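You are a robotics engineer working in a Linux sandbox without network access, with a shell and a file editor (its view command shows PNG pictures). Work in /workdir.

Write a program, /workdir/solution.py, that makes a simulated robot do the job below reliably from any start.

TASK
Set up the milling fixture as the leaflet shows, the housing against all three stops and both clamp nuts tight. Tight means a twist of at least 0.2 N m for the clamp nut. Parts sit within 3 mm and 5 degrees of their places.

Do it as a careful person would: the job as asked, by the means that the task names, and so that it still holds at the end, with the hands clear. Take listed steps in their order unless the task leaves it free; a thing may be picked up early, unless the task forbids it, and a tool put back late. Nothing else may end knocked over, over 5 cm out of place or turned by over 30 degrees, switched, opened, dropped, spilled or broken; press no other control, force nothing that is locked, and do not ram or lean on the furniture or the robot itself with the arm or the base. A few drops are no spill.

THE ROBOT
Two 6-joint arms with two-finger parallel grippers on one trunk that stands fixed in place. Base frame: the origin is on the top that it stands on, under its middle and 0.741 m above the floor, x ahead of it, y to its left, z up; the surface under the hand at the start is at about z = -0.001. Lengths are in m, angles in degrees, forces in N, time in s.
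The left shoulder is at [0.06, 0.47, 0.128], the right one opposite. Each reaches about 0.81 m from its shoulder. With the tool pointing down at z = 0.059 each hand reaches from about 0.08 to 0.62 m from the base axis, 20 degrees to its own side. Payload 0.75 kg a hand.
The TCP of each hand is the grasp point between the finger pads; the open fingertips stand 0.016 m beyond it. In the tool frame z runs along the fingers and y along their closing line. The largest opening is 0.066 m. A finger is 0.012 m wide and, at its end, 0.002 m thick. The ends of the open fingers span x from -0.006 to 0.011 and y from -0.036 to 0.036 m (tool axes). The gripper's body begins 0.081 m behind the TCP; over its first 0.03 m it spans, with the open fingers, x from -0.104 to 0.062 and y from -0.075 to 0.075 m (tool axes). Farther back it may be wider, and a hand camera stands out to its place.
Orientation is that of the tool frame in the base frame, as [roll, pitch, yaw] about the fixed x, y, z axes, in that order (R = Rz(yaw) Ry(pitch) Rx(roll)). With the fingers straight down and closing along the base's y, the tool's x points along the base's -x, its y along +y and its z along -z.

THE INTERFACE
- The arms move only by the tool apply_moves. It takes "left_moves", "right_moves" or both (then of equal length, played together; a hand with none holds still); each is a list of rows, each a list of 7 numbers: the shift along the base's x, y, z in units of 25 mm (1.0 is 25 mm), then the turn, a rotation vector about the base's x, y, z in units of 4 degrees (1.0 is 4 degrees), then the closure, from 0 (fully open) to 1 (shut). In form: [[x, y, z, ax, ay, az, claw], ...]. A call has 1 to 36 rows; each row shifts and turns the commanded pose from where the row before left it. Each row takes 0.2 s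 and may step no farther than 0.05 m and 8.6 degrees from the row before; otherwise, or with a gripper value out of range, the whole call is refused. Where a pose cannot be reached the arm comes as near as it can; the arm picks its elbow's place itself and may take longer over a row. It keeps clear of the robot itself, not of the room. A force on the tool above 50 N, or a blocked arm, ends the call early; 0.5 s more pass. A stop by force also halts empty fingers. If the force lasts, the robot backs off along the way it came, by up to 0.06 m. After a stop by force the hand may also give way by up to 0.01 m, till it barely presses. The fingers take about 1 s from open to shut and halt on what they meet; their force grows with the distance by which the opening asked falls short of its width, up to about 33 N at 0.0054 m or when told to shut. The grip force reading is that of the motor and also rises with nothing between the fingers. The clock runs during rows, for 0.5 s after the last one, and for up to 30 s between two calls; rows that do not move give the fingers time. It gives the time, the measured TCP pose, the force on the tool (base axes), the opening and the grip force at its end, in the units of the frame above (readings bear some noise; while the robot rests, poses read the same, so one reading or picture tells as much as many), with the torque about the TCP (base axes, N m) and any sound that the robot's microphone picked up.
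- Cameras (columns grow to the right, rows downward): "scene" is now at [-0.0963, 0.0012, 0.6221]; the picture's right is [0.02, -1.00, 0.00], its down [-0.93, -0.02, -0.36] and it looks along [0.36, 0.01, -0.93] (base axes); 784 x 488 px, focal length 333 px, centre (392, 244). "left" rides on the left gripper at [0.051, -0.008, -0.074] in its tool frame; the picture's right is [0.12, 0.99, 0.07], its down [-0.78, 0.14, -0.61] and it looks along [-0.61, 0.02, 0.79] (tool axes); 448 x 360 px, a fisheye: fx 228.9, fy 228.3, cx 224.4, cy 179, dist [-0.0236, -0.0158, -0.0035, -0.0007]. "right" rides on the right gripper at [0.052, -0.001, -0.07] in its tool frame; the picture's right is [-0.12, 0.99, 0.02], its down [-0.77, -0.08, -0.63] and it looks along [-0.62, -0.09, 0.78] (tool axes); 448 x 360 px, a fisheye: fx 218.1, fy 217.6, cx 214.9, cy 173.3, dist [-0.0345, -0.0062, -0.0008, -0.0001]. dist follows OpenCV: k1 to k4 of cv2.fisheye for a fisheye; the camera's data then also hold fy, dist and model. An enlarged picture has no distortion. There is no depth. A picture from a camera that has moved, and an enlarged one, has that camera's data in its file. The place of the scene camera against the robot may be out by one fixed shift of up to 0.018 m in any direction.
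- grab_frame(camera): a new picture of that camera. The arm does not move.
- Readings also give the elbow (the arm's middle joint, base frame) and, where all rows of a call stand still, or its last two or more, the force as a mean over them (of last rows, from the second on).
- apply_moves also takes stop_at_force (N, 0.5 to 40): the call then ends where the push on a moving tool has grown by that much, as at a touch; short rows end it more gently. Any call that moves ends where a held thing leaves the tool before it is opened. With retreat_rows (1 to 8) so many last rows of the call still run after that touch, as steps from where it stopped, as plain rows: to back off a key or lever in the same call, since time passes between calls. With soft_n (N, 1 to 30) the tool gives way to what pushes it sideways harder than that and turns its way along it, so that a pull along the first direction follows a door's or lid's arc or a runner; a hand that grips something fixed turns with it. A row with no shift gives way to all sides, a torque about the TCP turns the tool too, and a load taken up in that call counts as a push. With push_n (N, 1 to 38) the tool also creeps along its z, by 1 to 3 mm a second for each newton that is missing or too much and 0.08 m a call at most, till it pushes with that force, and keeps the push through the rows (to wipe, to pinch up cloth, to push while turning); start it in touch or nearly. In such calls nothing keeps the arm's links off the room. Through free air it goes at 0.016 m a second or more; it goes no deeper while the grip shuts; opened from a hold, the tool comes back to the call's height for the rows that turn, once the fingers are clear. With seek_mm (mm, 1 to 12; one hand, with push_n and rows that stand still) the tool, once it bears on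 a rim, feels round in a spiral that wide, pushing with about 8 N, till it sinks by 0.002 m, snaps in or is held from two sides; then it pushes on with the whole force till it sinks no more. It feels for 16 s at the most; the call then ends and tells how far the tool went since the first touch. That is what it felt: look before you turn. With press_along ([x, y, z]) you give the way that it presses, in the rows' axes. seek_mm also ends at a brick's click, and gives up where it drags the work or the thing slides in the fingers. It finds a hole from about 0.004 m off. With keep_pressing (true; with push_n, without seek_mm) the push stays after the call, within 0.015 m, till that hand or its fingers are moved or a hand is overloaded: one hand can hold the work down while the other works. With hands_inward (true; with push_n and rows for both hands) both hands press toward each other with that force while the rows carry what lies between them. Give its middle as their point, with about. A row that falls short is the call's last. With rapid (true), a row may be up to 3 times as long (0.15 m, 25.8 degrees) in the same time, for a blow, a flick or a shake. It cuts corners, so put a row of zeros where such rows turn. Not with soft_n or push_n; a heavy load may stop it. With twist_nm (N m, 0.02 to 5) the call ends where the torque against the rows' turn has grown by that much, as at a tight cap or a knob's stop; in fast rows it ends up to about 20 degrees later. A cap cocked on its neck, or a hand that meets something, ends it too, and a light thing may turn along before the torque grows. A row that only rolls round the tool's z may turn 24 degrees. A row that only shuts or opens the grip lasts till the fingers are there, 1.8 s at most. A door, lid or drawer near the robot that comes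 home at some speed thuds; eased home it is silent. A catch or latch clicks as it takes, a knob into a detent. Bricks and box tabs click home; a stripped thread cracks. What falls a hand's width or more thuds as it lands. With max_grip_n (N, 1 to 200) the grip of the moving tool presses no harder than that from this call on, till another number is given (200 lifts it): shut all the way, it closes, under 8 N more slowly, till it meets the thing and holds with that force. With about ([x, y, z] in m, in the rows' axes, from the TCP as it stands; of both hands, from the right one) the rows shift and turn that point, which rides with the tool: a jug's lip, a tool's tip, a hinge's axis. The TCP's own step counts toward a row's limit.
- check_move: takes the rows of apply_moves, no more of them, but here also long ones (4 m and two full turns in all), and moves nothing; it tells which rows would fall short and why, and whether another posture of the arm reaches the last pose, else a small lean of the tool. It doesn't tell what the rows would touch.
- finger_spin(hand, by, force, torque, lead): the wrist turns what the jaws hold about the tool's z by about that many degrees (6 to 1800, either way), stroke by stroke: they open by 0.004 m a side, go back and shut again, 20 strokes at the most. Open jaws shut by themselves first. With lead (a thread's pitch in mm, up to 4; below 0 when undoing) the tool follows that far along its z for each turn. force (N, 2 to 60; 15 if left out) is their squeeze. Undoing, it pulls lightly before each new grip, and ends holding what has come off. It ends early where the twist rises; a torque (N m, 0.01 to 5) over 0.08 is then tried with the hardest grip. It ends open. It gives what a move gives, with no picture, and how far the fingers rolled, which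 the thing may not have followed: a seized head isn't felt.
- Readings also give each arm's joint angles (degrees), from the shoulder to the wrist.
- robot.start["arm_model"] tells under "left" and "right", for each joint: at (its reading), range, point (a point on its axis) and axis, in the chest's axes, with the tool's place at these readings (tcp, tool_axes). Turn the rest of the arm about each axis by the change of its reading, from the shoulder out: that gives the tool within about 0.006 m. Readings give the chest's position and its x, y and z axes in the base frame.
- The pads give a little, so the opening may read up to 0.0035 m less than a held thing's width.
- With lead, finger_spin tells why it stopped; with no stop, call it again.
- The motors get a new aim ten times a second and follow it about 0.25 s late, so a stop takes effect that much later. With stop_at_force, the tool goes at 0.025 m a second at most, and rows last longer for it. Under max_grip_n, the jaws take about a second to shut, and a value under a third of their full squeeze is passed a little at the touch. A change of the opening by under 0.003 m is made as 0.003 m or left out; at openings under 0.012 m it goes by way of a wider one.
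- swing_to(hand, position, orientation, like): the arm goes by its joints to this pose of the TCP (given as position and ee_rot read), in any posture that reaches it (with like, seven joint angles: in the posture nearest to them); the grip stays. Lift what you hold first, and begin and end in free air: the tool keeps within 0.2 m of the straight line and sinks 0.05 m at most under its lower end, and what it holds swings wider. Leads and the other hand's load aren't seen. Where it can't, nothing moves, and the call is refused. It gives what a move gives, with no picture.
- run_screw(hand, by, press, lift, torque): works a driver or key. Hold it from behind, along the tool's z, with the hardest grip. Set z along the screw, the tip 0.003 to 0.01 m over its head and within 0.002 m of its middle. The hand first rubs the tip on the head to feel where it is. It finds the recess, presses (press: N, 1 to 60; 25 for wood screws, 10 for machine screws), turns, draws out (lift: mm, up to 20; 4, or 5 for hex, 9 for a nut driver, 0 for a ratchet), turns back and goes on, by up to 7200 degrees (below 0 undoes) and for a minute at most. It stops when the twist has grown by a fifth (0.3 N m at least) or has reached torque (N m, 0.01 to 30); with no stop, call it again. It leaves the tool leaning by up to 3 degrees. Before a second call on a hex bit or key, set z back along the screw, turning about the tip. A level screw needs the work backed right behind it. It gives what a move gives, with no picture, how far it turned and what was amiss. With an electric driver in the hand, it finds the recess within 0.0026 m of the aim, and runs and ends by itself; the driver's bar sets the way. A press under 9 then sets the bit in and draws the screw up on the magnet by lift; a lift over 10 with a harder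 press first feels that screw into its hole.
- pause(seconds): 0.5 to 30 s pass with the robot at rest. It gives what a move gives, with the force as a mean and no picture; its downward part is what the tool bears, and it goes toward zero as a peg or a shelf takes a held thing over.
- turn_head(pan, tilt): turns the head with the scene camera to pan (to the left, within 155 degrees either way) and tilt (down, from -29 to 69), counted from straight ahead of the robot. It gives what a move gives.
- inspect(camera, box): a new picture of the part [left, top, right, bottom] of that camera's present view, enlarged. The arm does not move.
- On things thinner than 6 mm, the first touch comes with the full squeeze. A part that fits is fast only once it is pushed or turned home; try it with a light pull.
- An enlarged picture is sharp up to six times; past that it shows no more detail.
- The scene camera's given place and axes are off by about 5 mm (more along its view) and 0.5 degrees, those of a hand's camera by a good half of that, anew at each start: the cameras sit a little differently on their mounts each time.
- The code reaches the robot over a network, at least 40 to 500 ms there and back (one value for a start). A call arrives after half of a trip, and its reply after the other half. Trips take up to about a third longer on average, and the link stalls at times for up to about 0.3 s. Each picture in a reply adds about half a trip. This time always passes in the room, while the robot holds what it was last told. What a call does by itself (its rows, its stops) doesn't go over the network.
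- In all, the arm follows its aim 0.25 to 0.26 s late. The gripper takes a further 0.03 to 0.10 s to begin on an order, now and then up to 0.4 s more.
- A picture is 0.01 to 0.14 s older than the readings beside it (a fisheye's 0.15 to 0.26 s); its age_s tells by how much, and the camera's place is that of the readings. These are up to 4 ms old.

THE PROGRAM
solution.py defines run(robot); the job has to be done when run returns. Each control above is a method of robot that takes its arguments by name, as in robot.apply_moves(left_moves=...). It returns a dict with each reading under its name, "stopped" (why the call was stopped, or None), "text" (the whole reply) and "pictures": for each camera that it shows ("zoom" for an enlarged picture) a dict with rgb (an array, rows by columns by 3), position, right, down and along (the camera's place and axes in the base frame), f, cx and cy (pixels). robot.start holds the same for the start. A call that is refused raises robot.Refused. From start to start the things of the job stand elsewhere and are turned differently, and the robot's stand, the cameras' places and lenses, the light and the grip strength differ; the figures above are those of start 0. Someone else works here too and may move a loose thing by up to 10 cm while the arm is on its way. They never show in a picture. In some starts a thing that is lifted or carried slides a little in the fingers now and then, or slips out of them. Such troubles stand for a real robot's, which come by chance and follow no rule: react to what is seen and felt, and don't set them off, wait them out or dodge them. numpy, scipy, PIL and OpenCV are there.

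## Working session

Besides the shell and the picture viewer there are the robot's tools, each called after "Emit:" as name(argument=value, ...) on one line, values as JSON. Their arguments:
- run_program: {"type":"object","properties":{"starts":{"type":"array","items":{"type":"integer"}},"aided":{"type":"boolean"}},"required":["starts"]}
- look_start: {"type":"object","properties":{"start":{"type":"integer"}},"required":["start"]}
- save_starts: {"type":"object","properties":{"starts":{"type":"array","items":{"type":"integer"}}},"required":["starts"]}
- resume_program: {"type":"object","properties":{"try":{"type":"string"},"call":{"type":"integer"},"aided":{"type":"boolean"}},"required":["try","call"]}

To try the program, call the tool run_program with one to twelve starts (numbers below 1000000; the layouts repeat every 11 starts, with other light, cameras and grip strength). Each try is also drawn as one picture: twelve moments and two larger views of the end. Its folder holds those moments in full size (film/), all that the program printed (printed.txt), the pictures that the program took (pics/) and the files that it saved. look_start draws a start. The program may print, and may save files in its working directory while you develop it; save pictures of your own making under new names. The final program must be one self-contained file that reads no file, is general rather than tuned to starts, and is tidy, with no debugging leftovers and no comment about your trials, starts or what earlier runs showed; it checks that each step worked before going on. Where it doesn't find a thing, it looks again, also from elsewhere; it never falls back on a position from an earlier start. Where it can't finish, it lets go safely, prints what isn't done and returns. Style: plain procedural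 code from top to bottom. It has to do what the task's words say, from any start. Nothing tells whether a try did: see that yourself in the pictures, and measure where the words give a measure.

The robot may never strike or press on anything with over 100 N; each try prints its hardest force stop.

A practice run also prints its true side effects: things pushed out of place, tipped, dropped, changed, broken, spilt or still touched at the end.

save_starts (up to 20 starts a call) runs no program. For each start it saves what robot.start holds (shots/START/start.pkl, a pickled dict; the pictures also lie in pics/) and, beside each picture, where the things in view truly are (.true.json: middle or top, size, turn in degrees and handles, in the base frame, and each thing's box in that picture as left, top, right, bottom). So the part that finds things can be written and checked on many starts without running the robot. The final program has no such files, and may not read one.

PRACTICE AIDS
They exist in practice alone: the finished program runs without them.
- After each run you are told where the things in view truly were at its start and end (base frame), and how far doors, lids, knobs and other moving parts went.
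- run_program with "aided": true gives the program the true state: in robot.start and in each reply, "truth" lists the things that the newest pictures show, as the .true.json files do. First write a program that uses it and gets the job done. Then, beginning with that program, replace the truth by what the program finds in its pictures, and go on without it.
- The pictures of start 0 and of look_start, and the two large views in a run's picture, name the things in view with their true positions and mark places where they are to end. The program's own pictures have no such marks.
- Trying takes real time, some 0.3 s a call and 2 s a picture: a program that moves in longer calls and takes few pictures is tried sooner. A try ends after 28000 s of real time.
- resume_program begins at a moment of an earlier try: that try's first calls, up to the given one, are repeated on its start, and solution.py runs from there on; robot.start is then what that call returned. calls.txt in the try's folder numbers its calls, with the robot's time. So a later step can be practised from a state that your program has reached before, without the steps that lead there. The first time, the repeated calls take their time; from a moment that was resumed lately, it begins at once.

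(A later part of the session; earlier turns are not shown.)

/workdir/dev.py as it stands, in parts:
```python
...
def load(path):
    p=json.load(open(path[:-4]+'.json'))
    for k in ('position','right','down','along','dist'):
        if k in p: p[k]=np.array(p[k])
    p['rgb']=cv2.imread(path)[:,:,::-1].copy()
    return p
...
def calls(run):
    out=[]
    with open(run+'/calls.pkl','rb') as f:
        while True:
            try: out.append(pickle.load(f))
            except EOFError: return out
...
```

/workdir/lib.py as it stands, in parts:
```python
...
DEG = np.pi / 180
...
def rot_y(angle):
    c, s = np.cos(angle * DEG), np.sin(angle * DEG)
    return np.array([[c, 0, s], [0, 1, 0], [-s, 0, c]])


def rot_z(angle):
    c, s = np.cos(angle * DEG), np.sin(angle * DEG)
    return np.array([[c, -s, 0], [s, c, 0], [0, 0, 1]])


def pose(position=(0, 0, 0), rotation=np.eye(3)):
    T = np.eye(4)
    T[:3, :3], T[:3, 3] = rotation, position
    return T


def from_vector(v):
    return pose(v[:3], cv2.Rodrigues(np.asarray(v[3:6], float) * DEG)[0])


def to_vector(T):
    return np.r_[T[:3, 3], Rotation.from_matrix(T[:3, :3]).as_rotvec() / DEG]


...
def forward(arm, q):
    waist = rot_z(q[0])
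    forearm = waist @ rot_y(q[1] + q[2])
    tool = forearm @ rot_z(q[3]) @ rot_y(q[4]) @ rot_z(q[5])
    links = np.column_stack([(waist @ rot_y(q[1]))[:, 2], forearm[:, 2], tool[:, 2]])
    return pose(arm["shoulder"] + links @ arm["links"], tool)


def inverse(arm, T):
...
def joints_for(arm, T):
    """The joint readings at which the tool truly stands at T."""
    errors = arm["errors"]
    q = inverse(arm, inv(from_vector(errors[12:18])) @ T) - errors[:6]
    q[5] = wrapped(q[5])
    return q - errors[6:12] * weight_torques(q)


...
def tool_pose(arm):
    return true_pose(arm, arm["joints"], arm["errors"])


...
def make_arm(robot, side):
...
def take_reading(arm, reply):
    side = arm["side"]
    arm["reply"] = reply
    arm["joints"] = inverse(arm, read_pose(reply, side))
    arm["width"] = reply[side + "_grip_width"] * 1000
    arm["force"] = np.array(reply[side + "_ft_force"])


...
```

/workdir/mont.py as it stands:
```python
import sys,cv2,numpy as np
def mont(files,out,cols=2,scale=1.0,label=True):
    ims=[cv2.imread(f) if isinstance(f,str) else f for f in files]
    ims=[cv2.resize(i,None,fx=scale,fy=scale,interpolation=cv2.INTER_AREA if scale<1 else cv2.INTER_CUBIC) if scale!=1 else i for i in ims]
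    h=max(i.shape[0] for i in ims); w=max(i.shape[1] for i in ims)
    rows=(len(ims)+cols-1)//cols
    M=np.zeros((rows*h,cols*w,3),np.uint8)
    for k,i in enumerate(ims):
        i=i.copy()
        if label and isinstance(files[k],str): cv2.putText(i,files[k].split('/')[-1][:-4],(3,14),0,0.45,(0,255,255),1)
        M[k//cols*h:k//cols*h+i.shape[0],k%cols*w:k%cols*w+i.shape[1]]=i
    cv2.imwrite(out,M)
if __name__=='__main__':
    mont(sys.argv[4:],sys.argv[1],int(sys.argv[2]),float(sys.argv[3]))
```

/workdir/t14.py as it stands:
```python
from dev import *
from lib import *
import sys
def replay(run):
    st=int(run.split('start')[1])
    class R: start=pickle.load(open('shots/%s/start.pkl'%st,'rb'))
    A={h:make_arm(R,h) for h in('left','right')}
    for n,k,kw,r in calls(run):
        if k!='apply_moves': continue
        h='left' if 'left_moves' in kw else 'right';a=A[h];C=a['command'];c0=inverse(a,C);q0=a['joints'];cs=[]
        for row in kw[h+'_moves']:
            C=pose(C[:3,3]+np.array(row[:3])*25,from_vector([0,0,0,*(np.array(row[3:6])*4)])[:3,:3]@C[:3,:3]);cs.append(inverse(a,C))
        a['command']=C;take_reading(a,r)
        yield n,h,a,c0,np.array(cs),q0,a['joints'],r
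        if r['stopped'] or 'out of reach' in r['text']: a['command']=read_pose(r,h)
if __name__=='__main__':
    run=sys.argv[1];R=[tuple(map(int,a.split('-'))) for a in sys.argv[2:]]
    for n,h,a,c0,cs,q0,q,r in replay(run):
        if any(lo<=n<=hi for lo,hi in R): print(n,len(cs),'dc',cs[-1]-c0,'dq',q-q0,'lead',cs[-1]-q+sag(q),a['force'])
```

View /workdir/v/a.png

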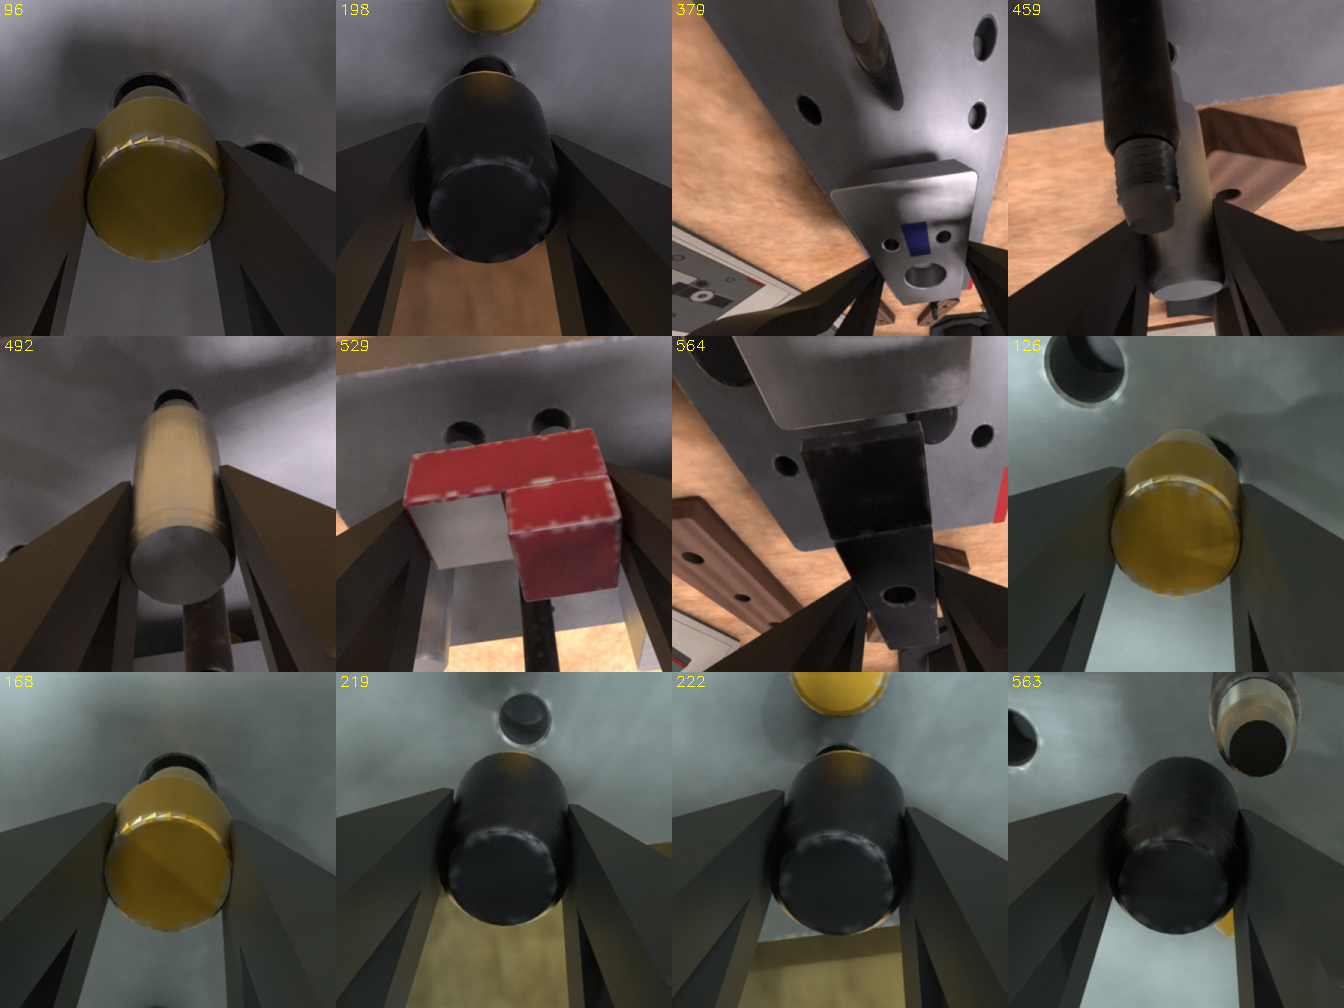

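```bash
cd /workdir && cat > t15.py <<'EOF'
from dev import *
from lib import *
import sys
run=sys.argv[1];st=int(run.split('start')[1])
class R: start=pickle.load(open('shots/%s/start.pkl'%st,'rb'))
ck=pickle.load(open(sorted(glob.glob(run+'/ck*.pkl'))[0],'rb'))
for i,h in enumerate(('left','right')):
  for mode in('read','true'):
    a=make_arm(R,h)
    if mode=='true': a['errors']=ck['arms'][i]['errors'];print(a['errors'][:12])
    C=tool_pose(a);L=[]
    for n,k,kw,r in calls(run):
        if k!='apply_moves' or h+'_moves' not in kw: continue
        for row in kw[h+'_moves']:
            C=pose(C[:3,3]+np.array(row[:3])*25,from_vector([0,0,0,*(np.array(row[3:6])*4)])[:3,:3]@C[:3,:3])
        take_reading(a,r)
        if r['stopped']: break
        T=tool_pose(a)
        L.append(np.r_[n,joints_for(a,C)-a['joints'],(C-T)[:3,3],to_vector(pose(rotation=C[:3,:3]@T[:3,:3].T))[3:],a['joints']])
    L=np.array(L);print(h,mode,'mean',L[:,1:13].mean(0),'\n    std',L[:,1:13].std(0))
    if h=='right' and len(sys.argv)>2: print(L[:14].round(1))
EOF
python3 t15.py runs/016_start1 1; python3 t15.py runs/016_start2
```

```text
left read mean [-0.53  0.85 -0.43  1.01 -0.91 -1.02  2.07 -4.24 -2.67 -0.15 -0.93 -0.09] 
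    std [0.53 0.87 0.88 0.7  1.04 0.92 2.03 2.22 5.24 0.86 0.68 0.31]
[ 1.45 -0.82  0.61 -3.34  0.57  0.34  0.    0.01 -0.14 -0.05  0.09  0.  ]
left true mean [-1.26  2.2  -2.23  3.14  2.05 -0.4   3.64 -1.98 -1.98  2.85 -1.57 -2.29] 
    std [1.23 1.31 1.34 2.24 1.77 2.16 3.19 3.01 4.84 1.99 1.96 0.65]
right read mean [ 0.34 -0.57  0.63 -0.89 -1.41  0.8   0.7   1.35  2.16  0.76 -1.17 -0.33] 
    std [0.56 0.98 0.77 0.95 0.93 0.93 2.62 2.44 7.9  0.94 0.89 0.34]
[[   3.     0.3   -0.5    1.7   -0.7   -0.9    0.3   -2.    -2.2   -6.5   -0.8   -0.    -0.1   18.   -13.5   94.     0.7   99.6   18.2]
 [  38.     0.6    0.7    1.    -1.8   -2.     1.4    0.9    1.7   -7.9   -0.1   -1.    -0.1   72.8   -5.6  110.6    2.7   40.4   -3.9]
 [  39.     0.5    0.6    1.    -1.7   -1.7    1.4    0.8    0.9   -7.6   -0.1   -0.9   -0.2   72.9   -5.4  110.5    2.6   40.2   -3.8]
 [  41.     0.4   -0.7    1.    -0.3   -2.8   -0.5    1.9    3.8    0.7    1.7   -1.9   -0.4   57.5   24.2   79.5   27.    67.4  -88.9]
 [  42.     0.3   -0.7    1.1   -0.5   -2.9   -0.2    2.7    3.     0.2    1.5   -1.9   -0.6   57.5   24.3   79.4   27.2   67.4  -89.2]
 [  44.     0.1   -1.2    1.9    0.1   -3.4   -0.8    0.1    4.     0.9    2.7   -0.7    0.7   75.    38.7   57.9    2.6   81.9 -148.5]
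 [  45.     0.1   -1.2    1.9    0.2   -3.4   -0.7   -0.2    4.     1.2    2.7   -0.5    0.6   75.    38.7   57.9    2.5   81.8 -148.5]
 [  47.     0.1   -1.6    2.6   -0.9   -3.1    0.8    2.3    1.1    1.1    1.8   -1.4   -0.8   74.5   50.2   39.7    3.2   93.6  -75.1]
 [  48.     0.1   -1.7    2.7   -0.9   -3.1    0.7    2.1    1.     0.8    1.8   -1.4   -0.7   74.5   50.2   39.6    3.2   93.7  -75. ]
 [  50.     0.2    0.1   -0.7   -0.9    0.1    0.6    1.6    1.2    1.6    0.1   -1.    -0.5   72.    59.4   23.6    4.3  105.3   -1.1]
 [  51.     0.2    0.    -0.4   -0.8   -0.1    0.4    1.5    1.     1.2    0.1   -0.9   -0.3   72.    59.5   23.4    4.3  105.4   -0.9]
 [  53.    -0.4   -1.    -0.1    0.5    0.3    0.4    1.8   -1.     9.7    0.9    0.1   -0.9   71.4   45.    49.5    3.7   88.6   73.2]
 [  54.    -0.4   -1.    -0.1    0.5    0.2    0.2    1.9   -0.8    9.7    1.     0.1   -0.7   71.5   45.    49.4    3.7   88.7   73.4]
 [  56.    -0.2   -2.2    2.2    1.5   -2.5   -0.3   -3.4    0.1    7.5    2.8    0.6   -0.2   73.3   35.8   61.3    3.4   80.6  150.2]]
[ 2.   -0.33  0.54 -5.13 -2.75  2.08 -0.    0.02  0.02  0.31 -0.03 -0.  ]
right true mean [-2.11 -0.93  2.24  4.69 -3.26 -1.97  6.36  1.39  3.02  4.39  2.4  -2.4 ] 
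    std [1.07 2.59 3.89 6.04 4.96 5.99 4.55 4.13 8.86 3.76 2.38 1.29]
[[   3.     1.6   -2.1    2.9    1.3   -2.9    1.4   -6.     9.3   -6.8    2.    -1.6    0.6   18.   -13.5   94.     0.7   99.6   18.2]
 [  38.    -1.6    0.     3.9    1.5   -7.4    0.9    7.6    1.4  -11.9    3.9    1.    -2.5   72.8   -5.6  110.6    2.7   40.4   -3.9]
 [  39.    -1.7   -0.1    3.9    1.6   -7.2    0.8    7.6    0.5  -11.7    3.9    1.1   -2.6   72.9   -5.4  110.5    2.6   40.2   -3.8]
 [  41.    -4.2    0.3    1.4   12.    -1.5   -8.5    6.3    7.2    7.     7.8    6.3   -0.4   57.5   24.2   79.5   27.    67.4  -88.9]
 [  42.    -4.2    0.2    1.5   11.8   -1.6   -8.3    7.1    6.4    6.6    7.6    6.2   -0.7   57.5   24.3   79.4   27.2   67.4  -89.2]
 [  44.    -4.     3.6   -6.1    9.2    6.3   -5.1    4.5    2.2    1.4   -1.1    9.5    0.4   75.    38.7   57.9    2.6   81.9 -148.5]
 [  45.    -4.     3.6   -6.1    9.3    6.3   -5.     4.2    2.2    1.6   -1.2    9.7    0.3   75.    38.7   57.9    2.5   81.8 -148.5]
 [  47.    -4.3   -2.3    3.8    9.3   -3.9   -3.6    7.2   -1.2    2.6    4.9    8.2   -1.    74.5   50.2   39.7    3.2   93.6  -75.1]
 [  48.    -4.2   -2.3    3.9    9.3   -3.9   -3.7    7.    -1.3    2.3    4.9    8.2   -0.9   74.5   50.2   39.6    3.2   93.7  -75. ]
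 [  50.    -1.9   -4.9    8.1    3.    -7.    -1.7    7.1   -1.6    4.2    4.6    1.9    0.    72.    59.4   23.6    4.3  105.3   -1.1]
 [  51.    -1.9   -5.     8.3    3.1   -7.2   -1.9    7.    -1.8    3.7    4.6    2.     0.2   72.    59.5   23.4    4.3  105.4   -0.9]
 [  53.    -0.7    0.5   -3.     0.     3.5    0.4    5.9   -2.7   11.2   -1.     0.3   -1.2   71.4   45.    49.5    3.7   88.6   73.2]
 [  54.    -0.7    0.5   -3.     0.     3.4    0.2    6.    -2.5   11.2   -0.9    0.3   -1.    71.5   45.    49.4    3.7   88.7   73.4]
 [  56.    -2.1    3.4   -7.1    4.9    8.8   -1.6    0.5   -1.4    8.2   -3.5    6.    -0.8   73.3   35.8   61.3    3.4   80.6  150.2]]
left read mean [-0.53  1.06 -0.05  1.15 -1.56 -1.05  1.68 -3.82 -5.79 -0.25 -1.04  0.03] 
    std [0.6  1.12 1.03 0.89 1.25 1.06 2.13 2.66 6.25 1.02 0.82 0.32]
[ 0.09  0.48  0.35  1.9   1.52  0.53 -0.    0.01 -0.07 -0.01  0.1   0.  ]
left true mean [-1.04 -0.87  2.55  1.21 -5.12 -3.05 -0.95 -4.2  -4.56 -3.03 -1.76  1.34] 
    std [1.   1.72 2.3  1.88 3.12 2.19 3.04 2.8  6.86 2.31 1.72 0.56]
right read mean [ 0.04 -0.24  0.52 -1.86 -1.45  1.71  0.93  1.74  0.83  1.16 -0.32  0.3 ] 
    std [0.53 0.77 0.89 1.97 1.35 1.95 2.09 2.17 4.7  1.31 0.62 0.6 ]
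[ 0.71 -0.48  0.21 -0.7  -0.94  0.53 -0.    0.01 -0.06  0.13  0.1  -0.  ]
right true mean [-0.35  0.34 -0.45 -0.2   0.02  0.2   4.21  1.97  0.06  0.26 -0.22 -0.41] 
    std [0.62 0.67 0.64 0.71 0.56 0.63 4.54 2.13 4.75 0.64 0.45 0.54]
```

```bash
cd /workdir && cat > t15.py <<'EOF'
from dev import *
from lib import *
import sys
D=[]
for run in sys.argv[1:]:
  st=int(run.split('start')[1])
  class R: start=pickle.load(open('shots/%s/start.pkl'%st,'rb'))
  for i,h in enumerate(('left','right')):
    a=make_arm(R,h);C=tool_pose(a);L=[(C,a['joints'],np.zeros(6))]
    for n,k,kw,r in calls(run):
        if k!='apply_moves' or h+'_moves' not in kw: continue
        cs=[inverse(a,C)]
        for row in kw[h+'_moves']:
            C=pose(C[:3,3]+np.array(row[:3])*25,from_vector([0,0,0,*(np.array(row[3:6])*4)])[:3,:3]@C[:3,:3]);cs.append(inverse(a,C))
        take_reading(a,r)
        if r['stopped'] or 'out of reach' in r['text']: break
        sl=np.zeros(6)
        for d in np.diff(cs,axis=0): sl=np.clip(sl+d,-1,1)
        if len(cs)>4 and r[h+'_finger_force']<8 : L.append((C,a['joints'],sl))
    D.append((a,L))
def tq(q,cx):
    forearm = rot_y(q[1] + q[2]);rolled = forearm @ rot_z(q[3]);tool=rolled@rot_y(q[4])@rot_z(q[5])
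    hand=tool@[cx,0,.8];wrist=np.array([-hand[1],hand[0],0]);elbow=wrist[1]+4*forearm[0,2]
    return np.array([0,elbow+6.5*np.sin(q[1]*DEG),elbow,wrist@forearm[:,2],wrist@rolled[:,1],wrist@tool[:,2]])
def res(x):
    o=[]
    for i,(a,L) in enumerate(D):
        e=x[21+6*i:27+6*i];E=from_vector(e)
        for C,q,sl in L:
            t=tq(q,x[0]);c=inverse(a,pose(C[:3,3]+e[:3],E[:3,:3]@C[:3,:3]))
            o.append(c-q+x[1:7]*t+np.r_[0,x[7:9],0,x[9],0]-sl*(x[10:16]+np.r_[0,x[16:20],0]*abs(t)))
    return np.r_[np.ravel(o),x*.05]
f=least_squares(res,np.zeros(21+6*len(D)),loss='soft_l1',f_scale=.3,max_nfev=25);x=f.x
print('cx',x[0],'K',x[1:7],'c',x[7:10],'band',x[10:16],x[16:20]);print(x[21:].reshape(-1,6))
r=f.fun[:-len(x)].reshape(-1,6);print(len(r),r.std(0),np.median(abs(r),0))
for i,(a,L) in enumerate(D): print(Ro.from_matrix(from_vector(x[21+6*i:27+6*i])[:3,:3]@L[0][0][:3,:3]).as_euler('xyz',degrees=True))
EOF
python3 t15.py runs/016_start1 runs/016_start2 runs/011_start7
```

```text
cx 2.932359167194625 K [ 0.    0.18 -0.25  0.34  0.34 -0.57] c [-0.19  0.51  0.89] band [0.3  0.51 0.54 0.12 0.01 0.32] [ 0.04 -0.02 -0.02  0.11]
[[-0.52  2.99  5.17 -0.37  0.78  0.13]
 [-0.66  0.04  3.55  0.08  0.66  0.73]
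 [-0.97  2.58  8.64 -0.23  1.08 -0.13]
 [-2.06 -1.46  3.83  0.18  0.55 -0.01]
 [-0.15 -0.55  1.17 -0.   -0.05 -0.04]
 [-0.41 -0.42 -0.72  0.09  0.01 -0.03]]
177 [0.43 0.43 0.61 0.65 0.78 0.74] [0.28 0.25 0.33 0.22 0.47 0.34]
[179.37  -1.57 179.82]
[-179.19   -1.45 -178.97]
[179.14  -1.97 179.37]
[-179.28   -1.25 -179.61]
[179.9   -1.25 179.76]
[-179.79   -1.01  179.87]
```

```bash
cd /workdir && python3 - <<'EOF'
from t14 import *
for n,h,a,c0,cs,q0,q,r in replay('runs/016_start2'):
    if h=='left' and n<204 and (len(cs)>7 or n<14):
        T=forward(a,q);C=a['command']
        print('%3d %2d'%(n,len(cs)),(C-T)[:3,3].round(1),to_vector(pose(rotation=C[:3,:3]@T[:3,:3].T))[3:].round(1),'tool',to_vector(inv(T)@C)[3:].round(1),q.round(),(cs[-1]-q).round(1))
EOF
```

```text
  1 13 [-1.3 -0.7 -6.9] [ 0.9  0.2 -0.3] tool [-0.9  0.2  0.3] [-17. -14.  94.  -1.  99. -18.] [-1.  -0.1  1.4  0.8 -0.9 -0.6]
  9 11 [-0.3 -1.6 -8.7] [ 0.3 -1.2  0. ] tool [-1.   0.   0.7] [-77. -19. 121.  -1.  43.   1.] [-1.2  0.8  1.2  2.6 -1.9 -2.3]
 10  1 [-0.2 -1.3 -8.7] [ 0.4 -1.3  0.2] tool [-1.2  0.1  0.6] [-77. -19. 121.  -2.  43.   2.] [-1.4  0.8  1.1  2.9 -1.8 -2.7]
 12  9 [-1.3 -6.2 -3.2] [0.1 0.7 0.1] tool [-0.1  0.7 -0.3] [-96.  11.  97.  28.  57. -99.] [ 0.3  1.3 -1.2 -0.9 -0.2  0.3]
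 13  1 [-1.1 -6.2 -3.2] [0.1 0.9 0.1] tool [-0.   0.8 -0.3] [-96.  11.  97.  28.  57. -99.] [ 0.3  1.3 -1.1 -1.  -0.4  0.5]
 15 11 [ 1.3 -4.3 -3. ] [-2.1  1.3  0.7] tool [-0.6  2.4 -0.8] [ -77.   27.   76.   -1.   71. -151.] [ 0.8 -0.1  1.  -1.9 -2.6  0.7]
 18  9 [ 3.3 -5.2 -3.7] [-0.1  0.7 -0.2] tool [0.  0.7 0.1] [-76.  32.  70.  -3.  74. -75.] [ 0.6  1.4 -1.4 -0.8  0.2  0.9]
 21 10 [-0.4 -4.7 -4.6] [-0.2 -1.2 -0.7] tool [-1.1 -0.4  0.7] [-76.  40.  57.  -4.  86.  -0.] [-0.6  0.8 -0.5  1.1 -0.8 -0. ]
 24 10 [-0.8 -1.7  2.6] [-2.6 -1.8 -0.6] tool [-3.1  0.3  0.7] [-78.  34.  67.  -2.  78.  73.] [-0.7 -1.8  2.4  1.3 -3.5 -0.3]
 27  9 [ 1.7 -0.9  0.1] [-3.3 -0.  -0.2] tool [-2.3  2.3  0.3] [-76.  25.  78.  -3.  70. 149.] [ 0.6 -1.7  2.8 -1.  -4.2  1.3]
 30 11 [ 0.9 -0.7 -3. ] [-1.9 -1.6  1.6] tool [-2.9  0.2 -0.3] [-59.  11.  97. -27.  57.  93.] [-0.4 -1.2  2.5 -0.2 -4.3 -0.1]
 33  9 [-1.3 -1.  -7.1] [ 0.2 -1.1  0.3] tool [-1.2 -0.1 -0.2] [-78.  -2. 112.  -1.  63.  -2.] [-1.2  0.7  0.8  1.5 -1.5 -2.1]
 36 11 [ 2.3 -1.9 -4.1] [ 0.4 -0.6  0.5] tool [-0.4 -0.6 -0.5] [-18. -12.  94.  -2.  97. -18.] [-0.8  0.1  0.7  0.6 -1.3 -1.2]
 76 14 [  0.2  -2.1 -11.5] [ 0.5 -1.5 -0.5] tool [-1.3  0.8  0.6] [-58. -10. 118.  -3.  69.  46.] [-1.5  0.9  1.5  1.6 -2.9 -1.4]
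 89 10 [ 1.  -5.6 -4.2] [ 0.  -1.3  0.5] tool [-1.2 -0.4 -0.4] [-76.  29.  66.  -2.  82.  -5.] [-0.6  1.  -0.8  1.3 -0.6 -1.2]
107 12 [ 1.8  2.5 -9.6] [ 0.8 -1.2  0.1] tool [-1.3  0.5 -0.1] [-50. -14. 120.  -3.  71.  25.] [-0.5  0.4  1.6  1.5 -2.1 -1. ]
121 12 [ 0.  -4.8 -3.9] [-1.4 -1.8 -0.4] tool [-2.2  0.   0.5] [-80.  29.  68.  -3.  81.  50.] [-0.8 -0.1  1.   1.5 -2.5 -0.5]
148 10 [ 2.  -0.7 -9.7] [ 0.5 -1.   0.7] tool [-1.1  0.2 -0.7] [-76. -10. 117.  -2.  72.  -2.] [-0.5  1.   1.1  1.2 -1.8 -1.5]
163 10 [-0.2 -3.4 -1.9] [-0.7 -1.4 -0.6] tool [-1.4 -0.8  0.7] [-78.  46.  39.  -3.  93.   7.] [-0.6 -0.1  0.5  1.3 -1.4  0.2]
174  8 [-0.  -7.1 11.4] [-1.8 -1.6  0.1] tool [-1.4 -1.9 -0. ] [-79.  50.  54.  -2.  77.   6.] [-0.6 -0.6 -1.1  1.3 -0.3 -1. ]
185  8 [ 3.7 -5.7 10.5] [-1.5 -1.6  0.2] tool [-1.5 -1.6 -0.1] [-79.  51.  51.  -2.  79.   5.] [-0.2 -0.4 -1.3  1.4 -0.1 -0.7]
202  9 [ 1.6  0.8 -7.9] [-0.3 -1.5 -0. ] tool [-1.5 -0.3  0.1] [-77.  -1. 108.  -3.  71.  12.] [-0.7 -0.   1.6  1.5 -2.2 -1. ]
```

```bash
cd /workdir && sed -i 's/E\[:3,:3\]@C\[:3,:3\]/C[:3,:3]@E[:3,:3]/; s/from_vector(x\[21+6\*i:27+6\*i\])\[:3,:3\]@L\[0\]\[0\]\[:3,:3\]/L[0][0][:3,:3]@from_vector(x[21+6*i:27+6*i])[:3,:3]/' t15.py && python3 t15.py runs/016_start1 runs/016_start2 runs/011_start7
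```

```text
cx 0.03484612704890004 K [-0.    0.16 -0.03  0.63  1.01  1.48] c [-0.09  0.42  0.26] band [0.29 0.29 0.2  0.14 0.14 0.39] [0.06 0.08 0.06 0.17]
[[-0.54  1.37  7.82  0.96 -0.78 -0.12]
 [ 0.85  1.18  7.86 -1.01 -0.81 -0.05]
 [-0.84  1.03 11.47  1.2  -0.9  -0.07]
 [ 0.63  0.51  6.44 -1.09 -0.88 -0.11]
 [ 1.39 -0.98  4.48 -0.1  -1.01 -0.03]
 [ 0.13  0.45  1.73 -0.18 -0.75  0.03]]
177 [0.22 0.21 0.28 0.15 0.27 0.26] [0.14 0.12 0.15 0.09 0.19 0.17]
[179.96  -0.02 179.82]
[ 179.89    0.01 -179.64]
[-179.9    -0.    179.56]
[ 179.81    0.18 -179.49]
[179.8   -0.29 179.83]
[-179.88   -0.25  179.87]
```

```bash
cd /workdir && python3 - <<'EOF'
s=open('t15.py').read()
s=s[:s.index('def res(x)')]+'''
def res(x):
    o=[]
    for i,(a,L) in enumerate(D):
        e=x[21+3*i:24+3*i];E=L[0][0][:3,:3].T@rot_y(180)
        for C,q,sl in L[1:]:
            t=tq(q,x[0]);c=inverse(a,pose(C[:3,3]+e[:3],C[:3,:3]@E))
            o.append(c-q+x[1:7]*t-sl*(x[10:16]+np.r_[0,x[16:18],0,0,0]*abs(t)))
    return np.r_[np.ravel(o),x*.01]
f=least_squares(res,np.zeros(21+3*len(D)),loss='soft_l1',f_scale=.3,max_nfev=25);x=f.x
print('cx',x[0],'K',x[1:7],'band',x[10:16],x[16:20]);print(x[21:].reshape(-1,3))
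r=f.fun[:-len(x)].reshape(-1,6);print(len(r),r.std(0),np.median(abs(r),0),r.mean(0))
for i,(a,L) in enumerate(D):
    q=L[0][1];print(inverse(a,pose(L[0][0][:3,3]+x[21+3*i:24+3*i],rot_y(180)))-q+x[1:7]*tq(q,x[0]))
'''
open('t15.py','w').write(s)
EOF
python3 t15.py runs/016_start1 runs/016_start2 runs/011_start7; python3 -c "
import pickle
for s in range(20):
    r=pickle.load(open('/workdir/shots/%d/start.pkl'%s,'rb'));print(s,r['left_position'],r['left_ee_rot'],r['right_position'],r['right_ee_rot'])"
```

```text
cx -0.04011238862418006 K [  0.     0.15   0.12   0.44   1.17 -20.95] band [ 0.28  0.18 -0.08  0.14  0.11  0.39] [ 0.08  0.14 -0.    0.  ]
[[-0.29  1.41  8.86]
 [ 1.98  0.78  9.  ]
 [ 0.38  1.28 12.51]
 [ 1.49 -0.19  7.18]
 [ 1.47 -0.73  6.07]
 [-0.14  0.98  3.27]]
171 [0.27 0.26 0.34 0.18 0.31 0.35] [0.15 0.11 0.18 0.13 0.2  0.27] [ 0.01 -0.01  0.   -0.03 -0.02  0.  ]
[ 0.08  0.18  0.09 -0.    0.   -0.24]
[-0.1   0.65 -0.61 -0.07  0.33  0.21]
[ 0.09  0.47 -0.72  0.07  0.54 -0.41]
[-0.19  0.33 -0.01  0.04  0.01  0.23]
[-0.06  0.05  0.07 -0.1  -0.19 -0.26]
[ 0.13 -0.07  0.23  0.14 -0.27  0.07]
0 [0.3345, 0.1114, 0.2109] [178.9, -0.8, 179.7] [0.3572, -0.2156, 0.2124] [-179.3, -0.9, -179.8]
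1 [0.3326, 0.1196, 0.2607] [179.0, -0.8, 179.7] [0.3311, -0.1163, 0.2058] [-179.1, -0.8, -179.7]
2 [0.345, 0.0693, 0.2299] [178.9, -0.9, 179.5] [0.3185, -0.1495, 0.2101] [-179.1, -0.7, -179.6]
3 [0.2865, 0.0345, 0.2605] [178.8, -0.7, 179.6] [0.3438, -0.2373, 0.2375] [-179.2, -1.0, -179.8]
4 [0.321, 0.1462, 0.2402] [179.1, -0.8, 179.7] [0.2768, -0.0758, 0.2599] [-178.8, -0.7, -179.5]
5 [0.2804, 0.0675, 0.2677] [178.9, -0.7, 179.6] [0.3334, -0.2525, 0.2796] [-179.3, -1.0, -179.8]
6 [0.3216, 0.1466, 0.2504] [179.0, -0.8, 179.7] [0.2797, -0.0644, 0.2402] [-178.9, -0.7, -179.5]
7 [0.3937, 0.4697, 0.2015] [179.9, -1.3, 179.8] [0.2946, -0.4312, 0.3027] [-179.7, -1.0, 179.9]
8 [0.3352, 0.1068, 0.2038] [178.9, -0.9, 179.6] [0.3718, -0.1876, 0.205] [-179.3, -0.9, -179.6]
9 [0.3293, 0.1265, 0.2068] [179.0, -0.9, 179.6] [0.3276, -0.1273, 0.2074] [-179.1, -0.6, -179.6]
10 [0.3404, 0.0911, 0.206] [179.0, -0.8, 179.6] [0.2685, -0.2309, 0.333] [-179.1, -0.8, -179.7]
11 [0.3365, 0.1077, 0.243] [178.9, -0.8, 179.7] [0.3151, -0.1595, 0.2703] [-179.0, -0.8, -179.8]
12 [0.3664, 0.1997, 0.2066] [179.1, -0.9, 179.7] [0.3318, -0.1138, 0.2063] [-179.1, -0.8, -179.6]
13 [0.336, 0.1047, 0.2086] [179.0, -0.9, 179.6] [0.3513, -0.2244, 0.21] [-179.2, -0.9, -179.8]
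14 [0.3515, 0.0239, 0.2068] [178.8, -0.8, 179.6] [0.2855, -0.2095, 0.2911] [-179.0, -0.8, -179.8]
15 [0.362, 0.2076, 0.2121] [179.2, -1.0, 179.7] [0.2709, -0.0962, 0.2612] [-179.0, -0.8, -179.5]
16 [0.3499, 0.0336, 0.2067] [178.8, -0.8, 179.5] [0.4005, -0.2623, 0.209] [-179.4, -1.1, -179.8]
17 [0.3649, 0.2032, 0.2134] [179.1, -1.0, 179.7] [0.3373, -0.097, 0.2124] [-179.1, -0.9, -179.3]
18 [0.3941, 0.4695, 0.2017] [179.9, -1.2, 179.8] [0.2433, -0.3751, 0.3051] [-179.6, -0.9, 179.9]
19 [0.3264, 0.1335, 0.2257] [179.0, -0.8, 179.7] [0.3246, -0.1369, 0.2364] [-179.1, -0.8, -179.6]
```

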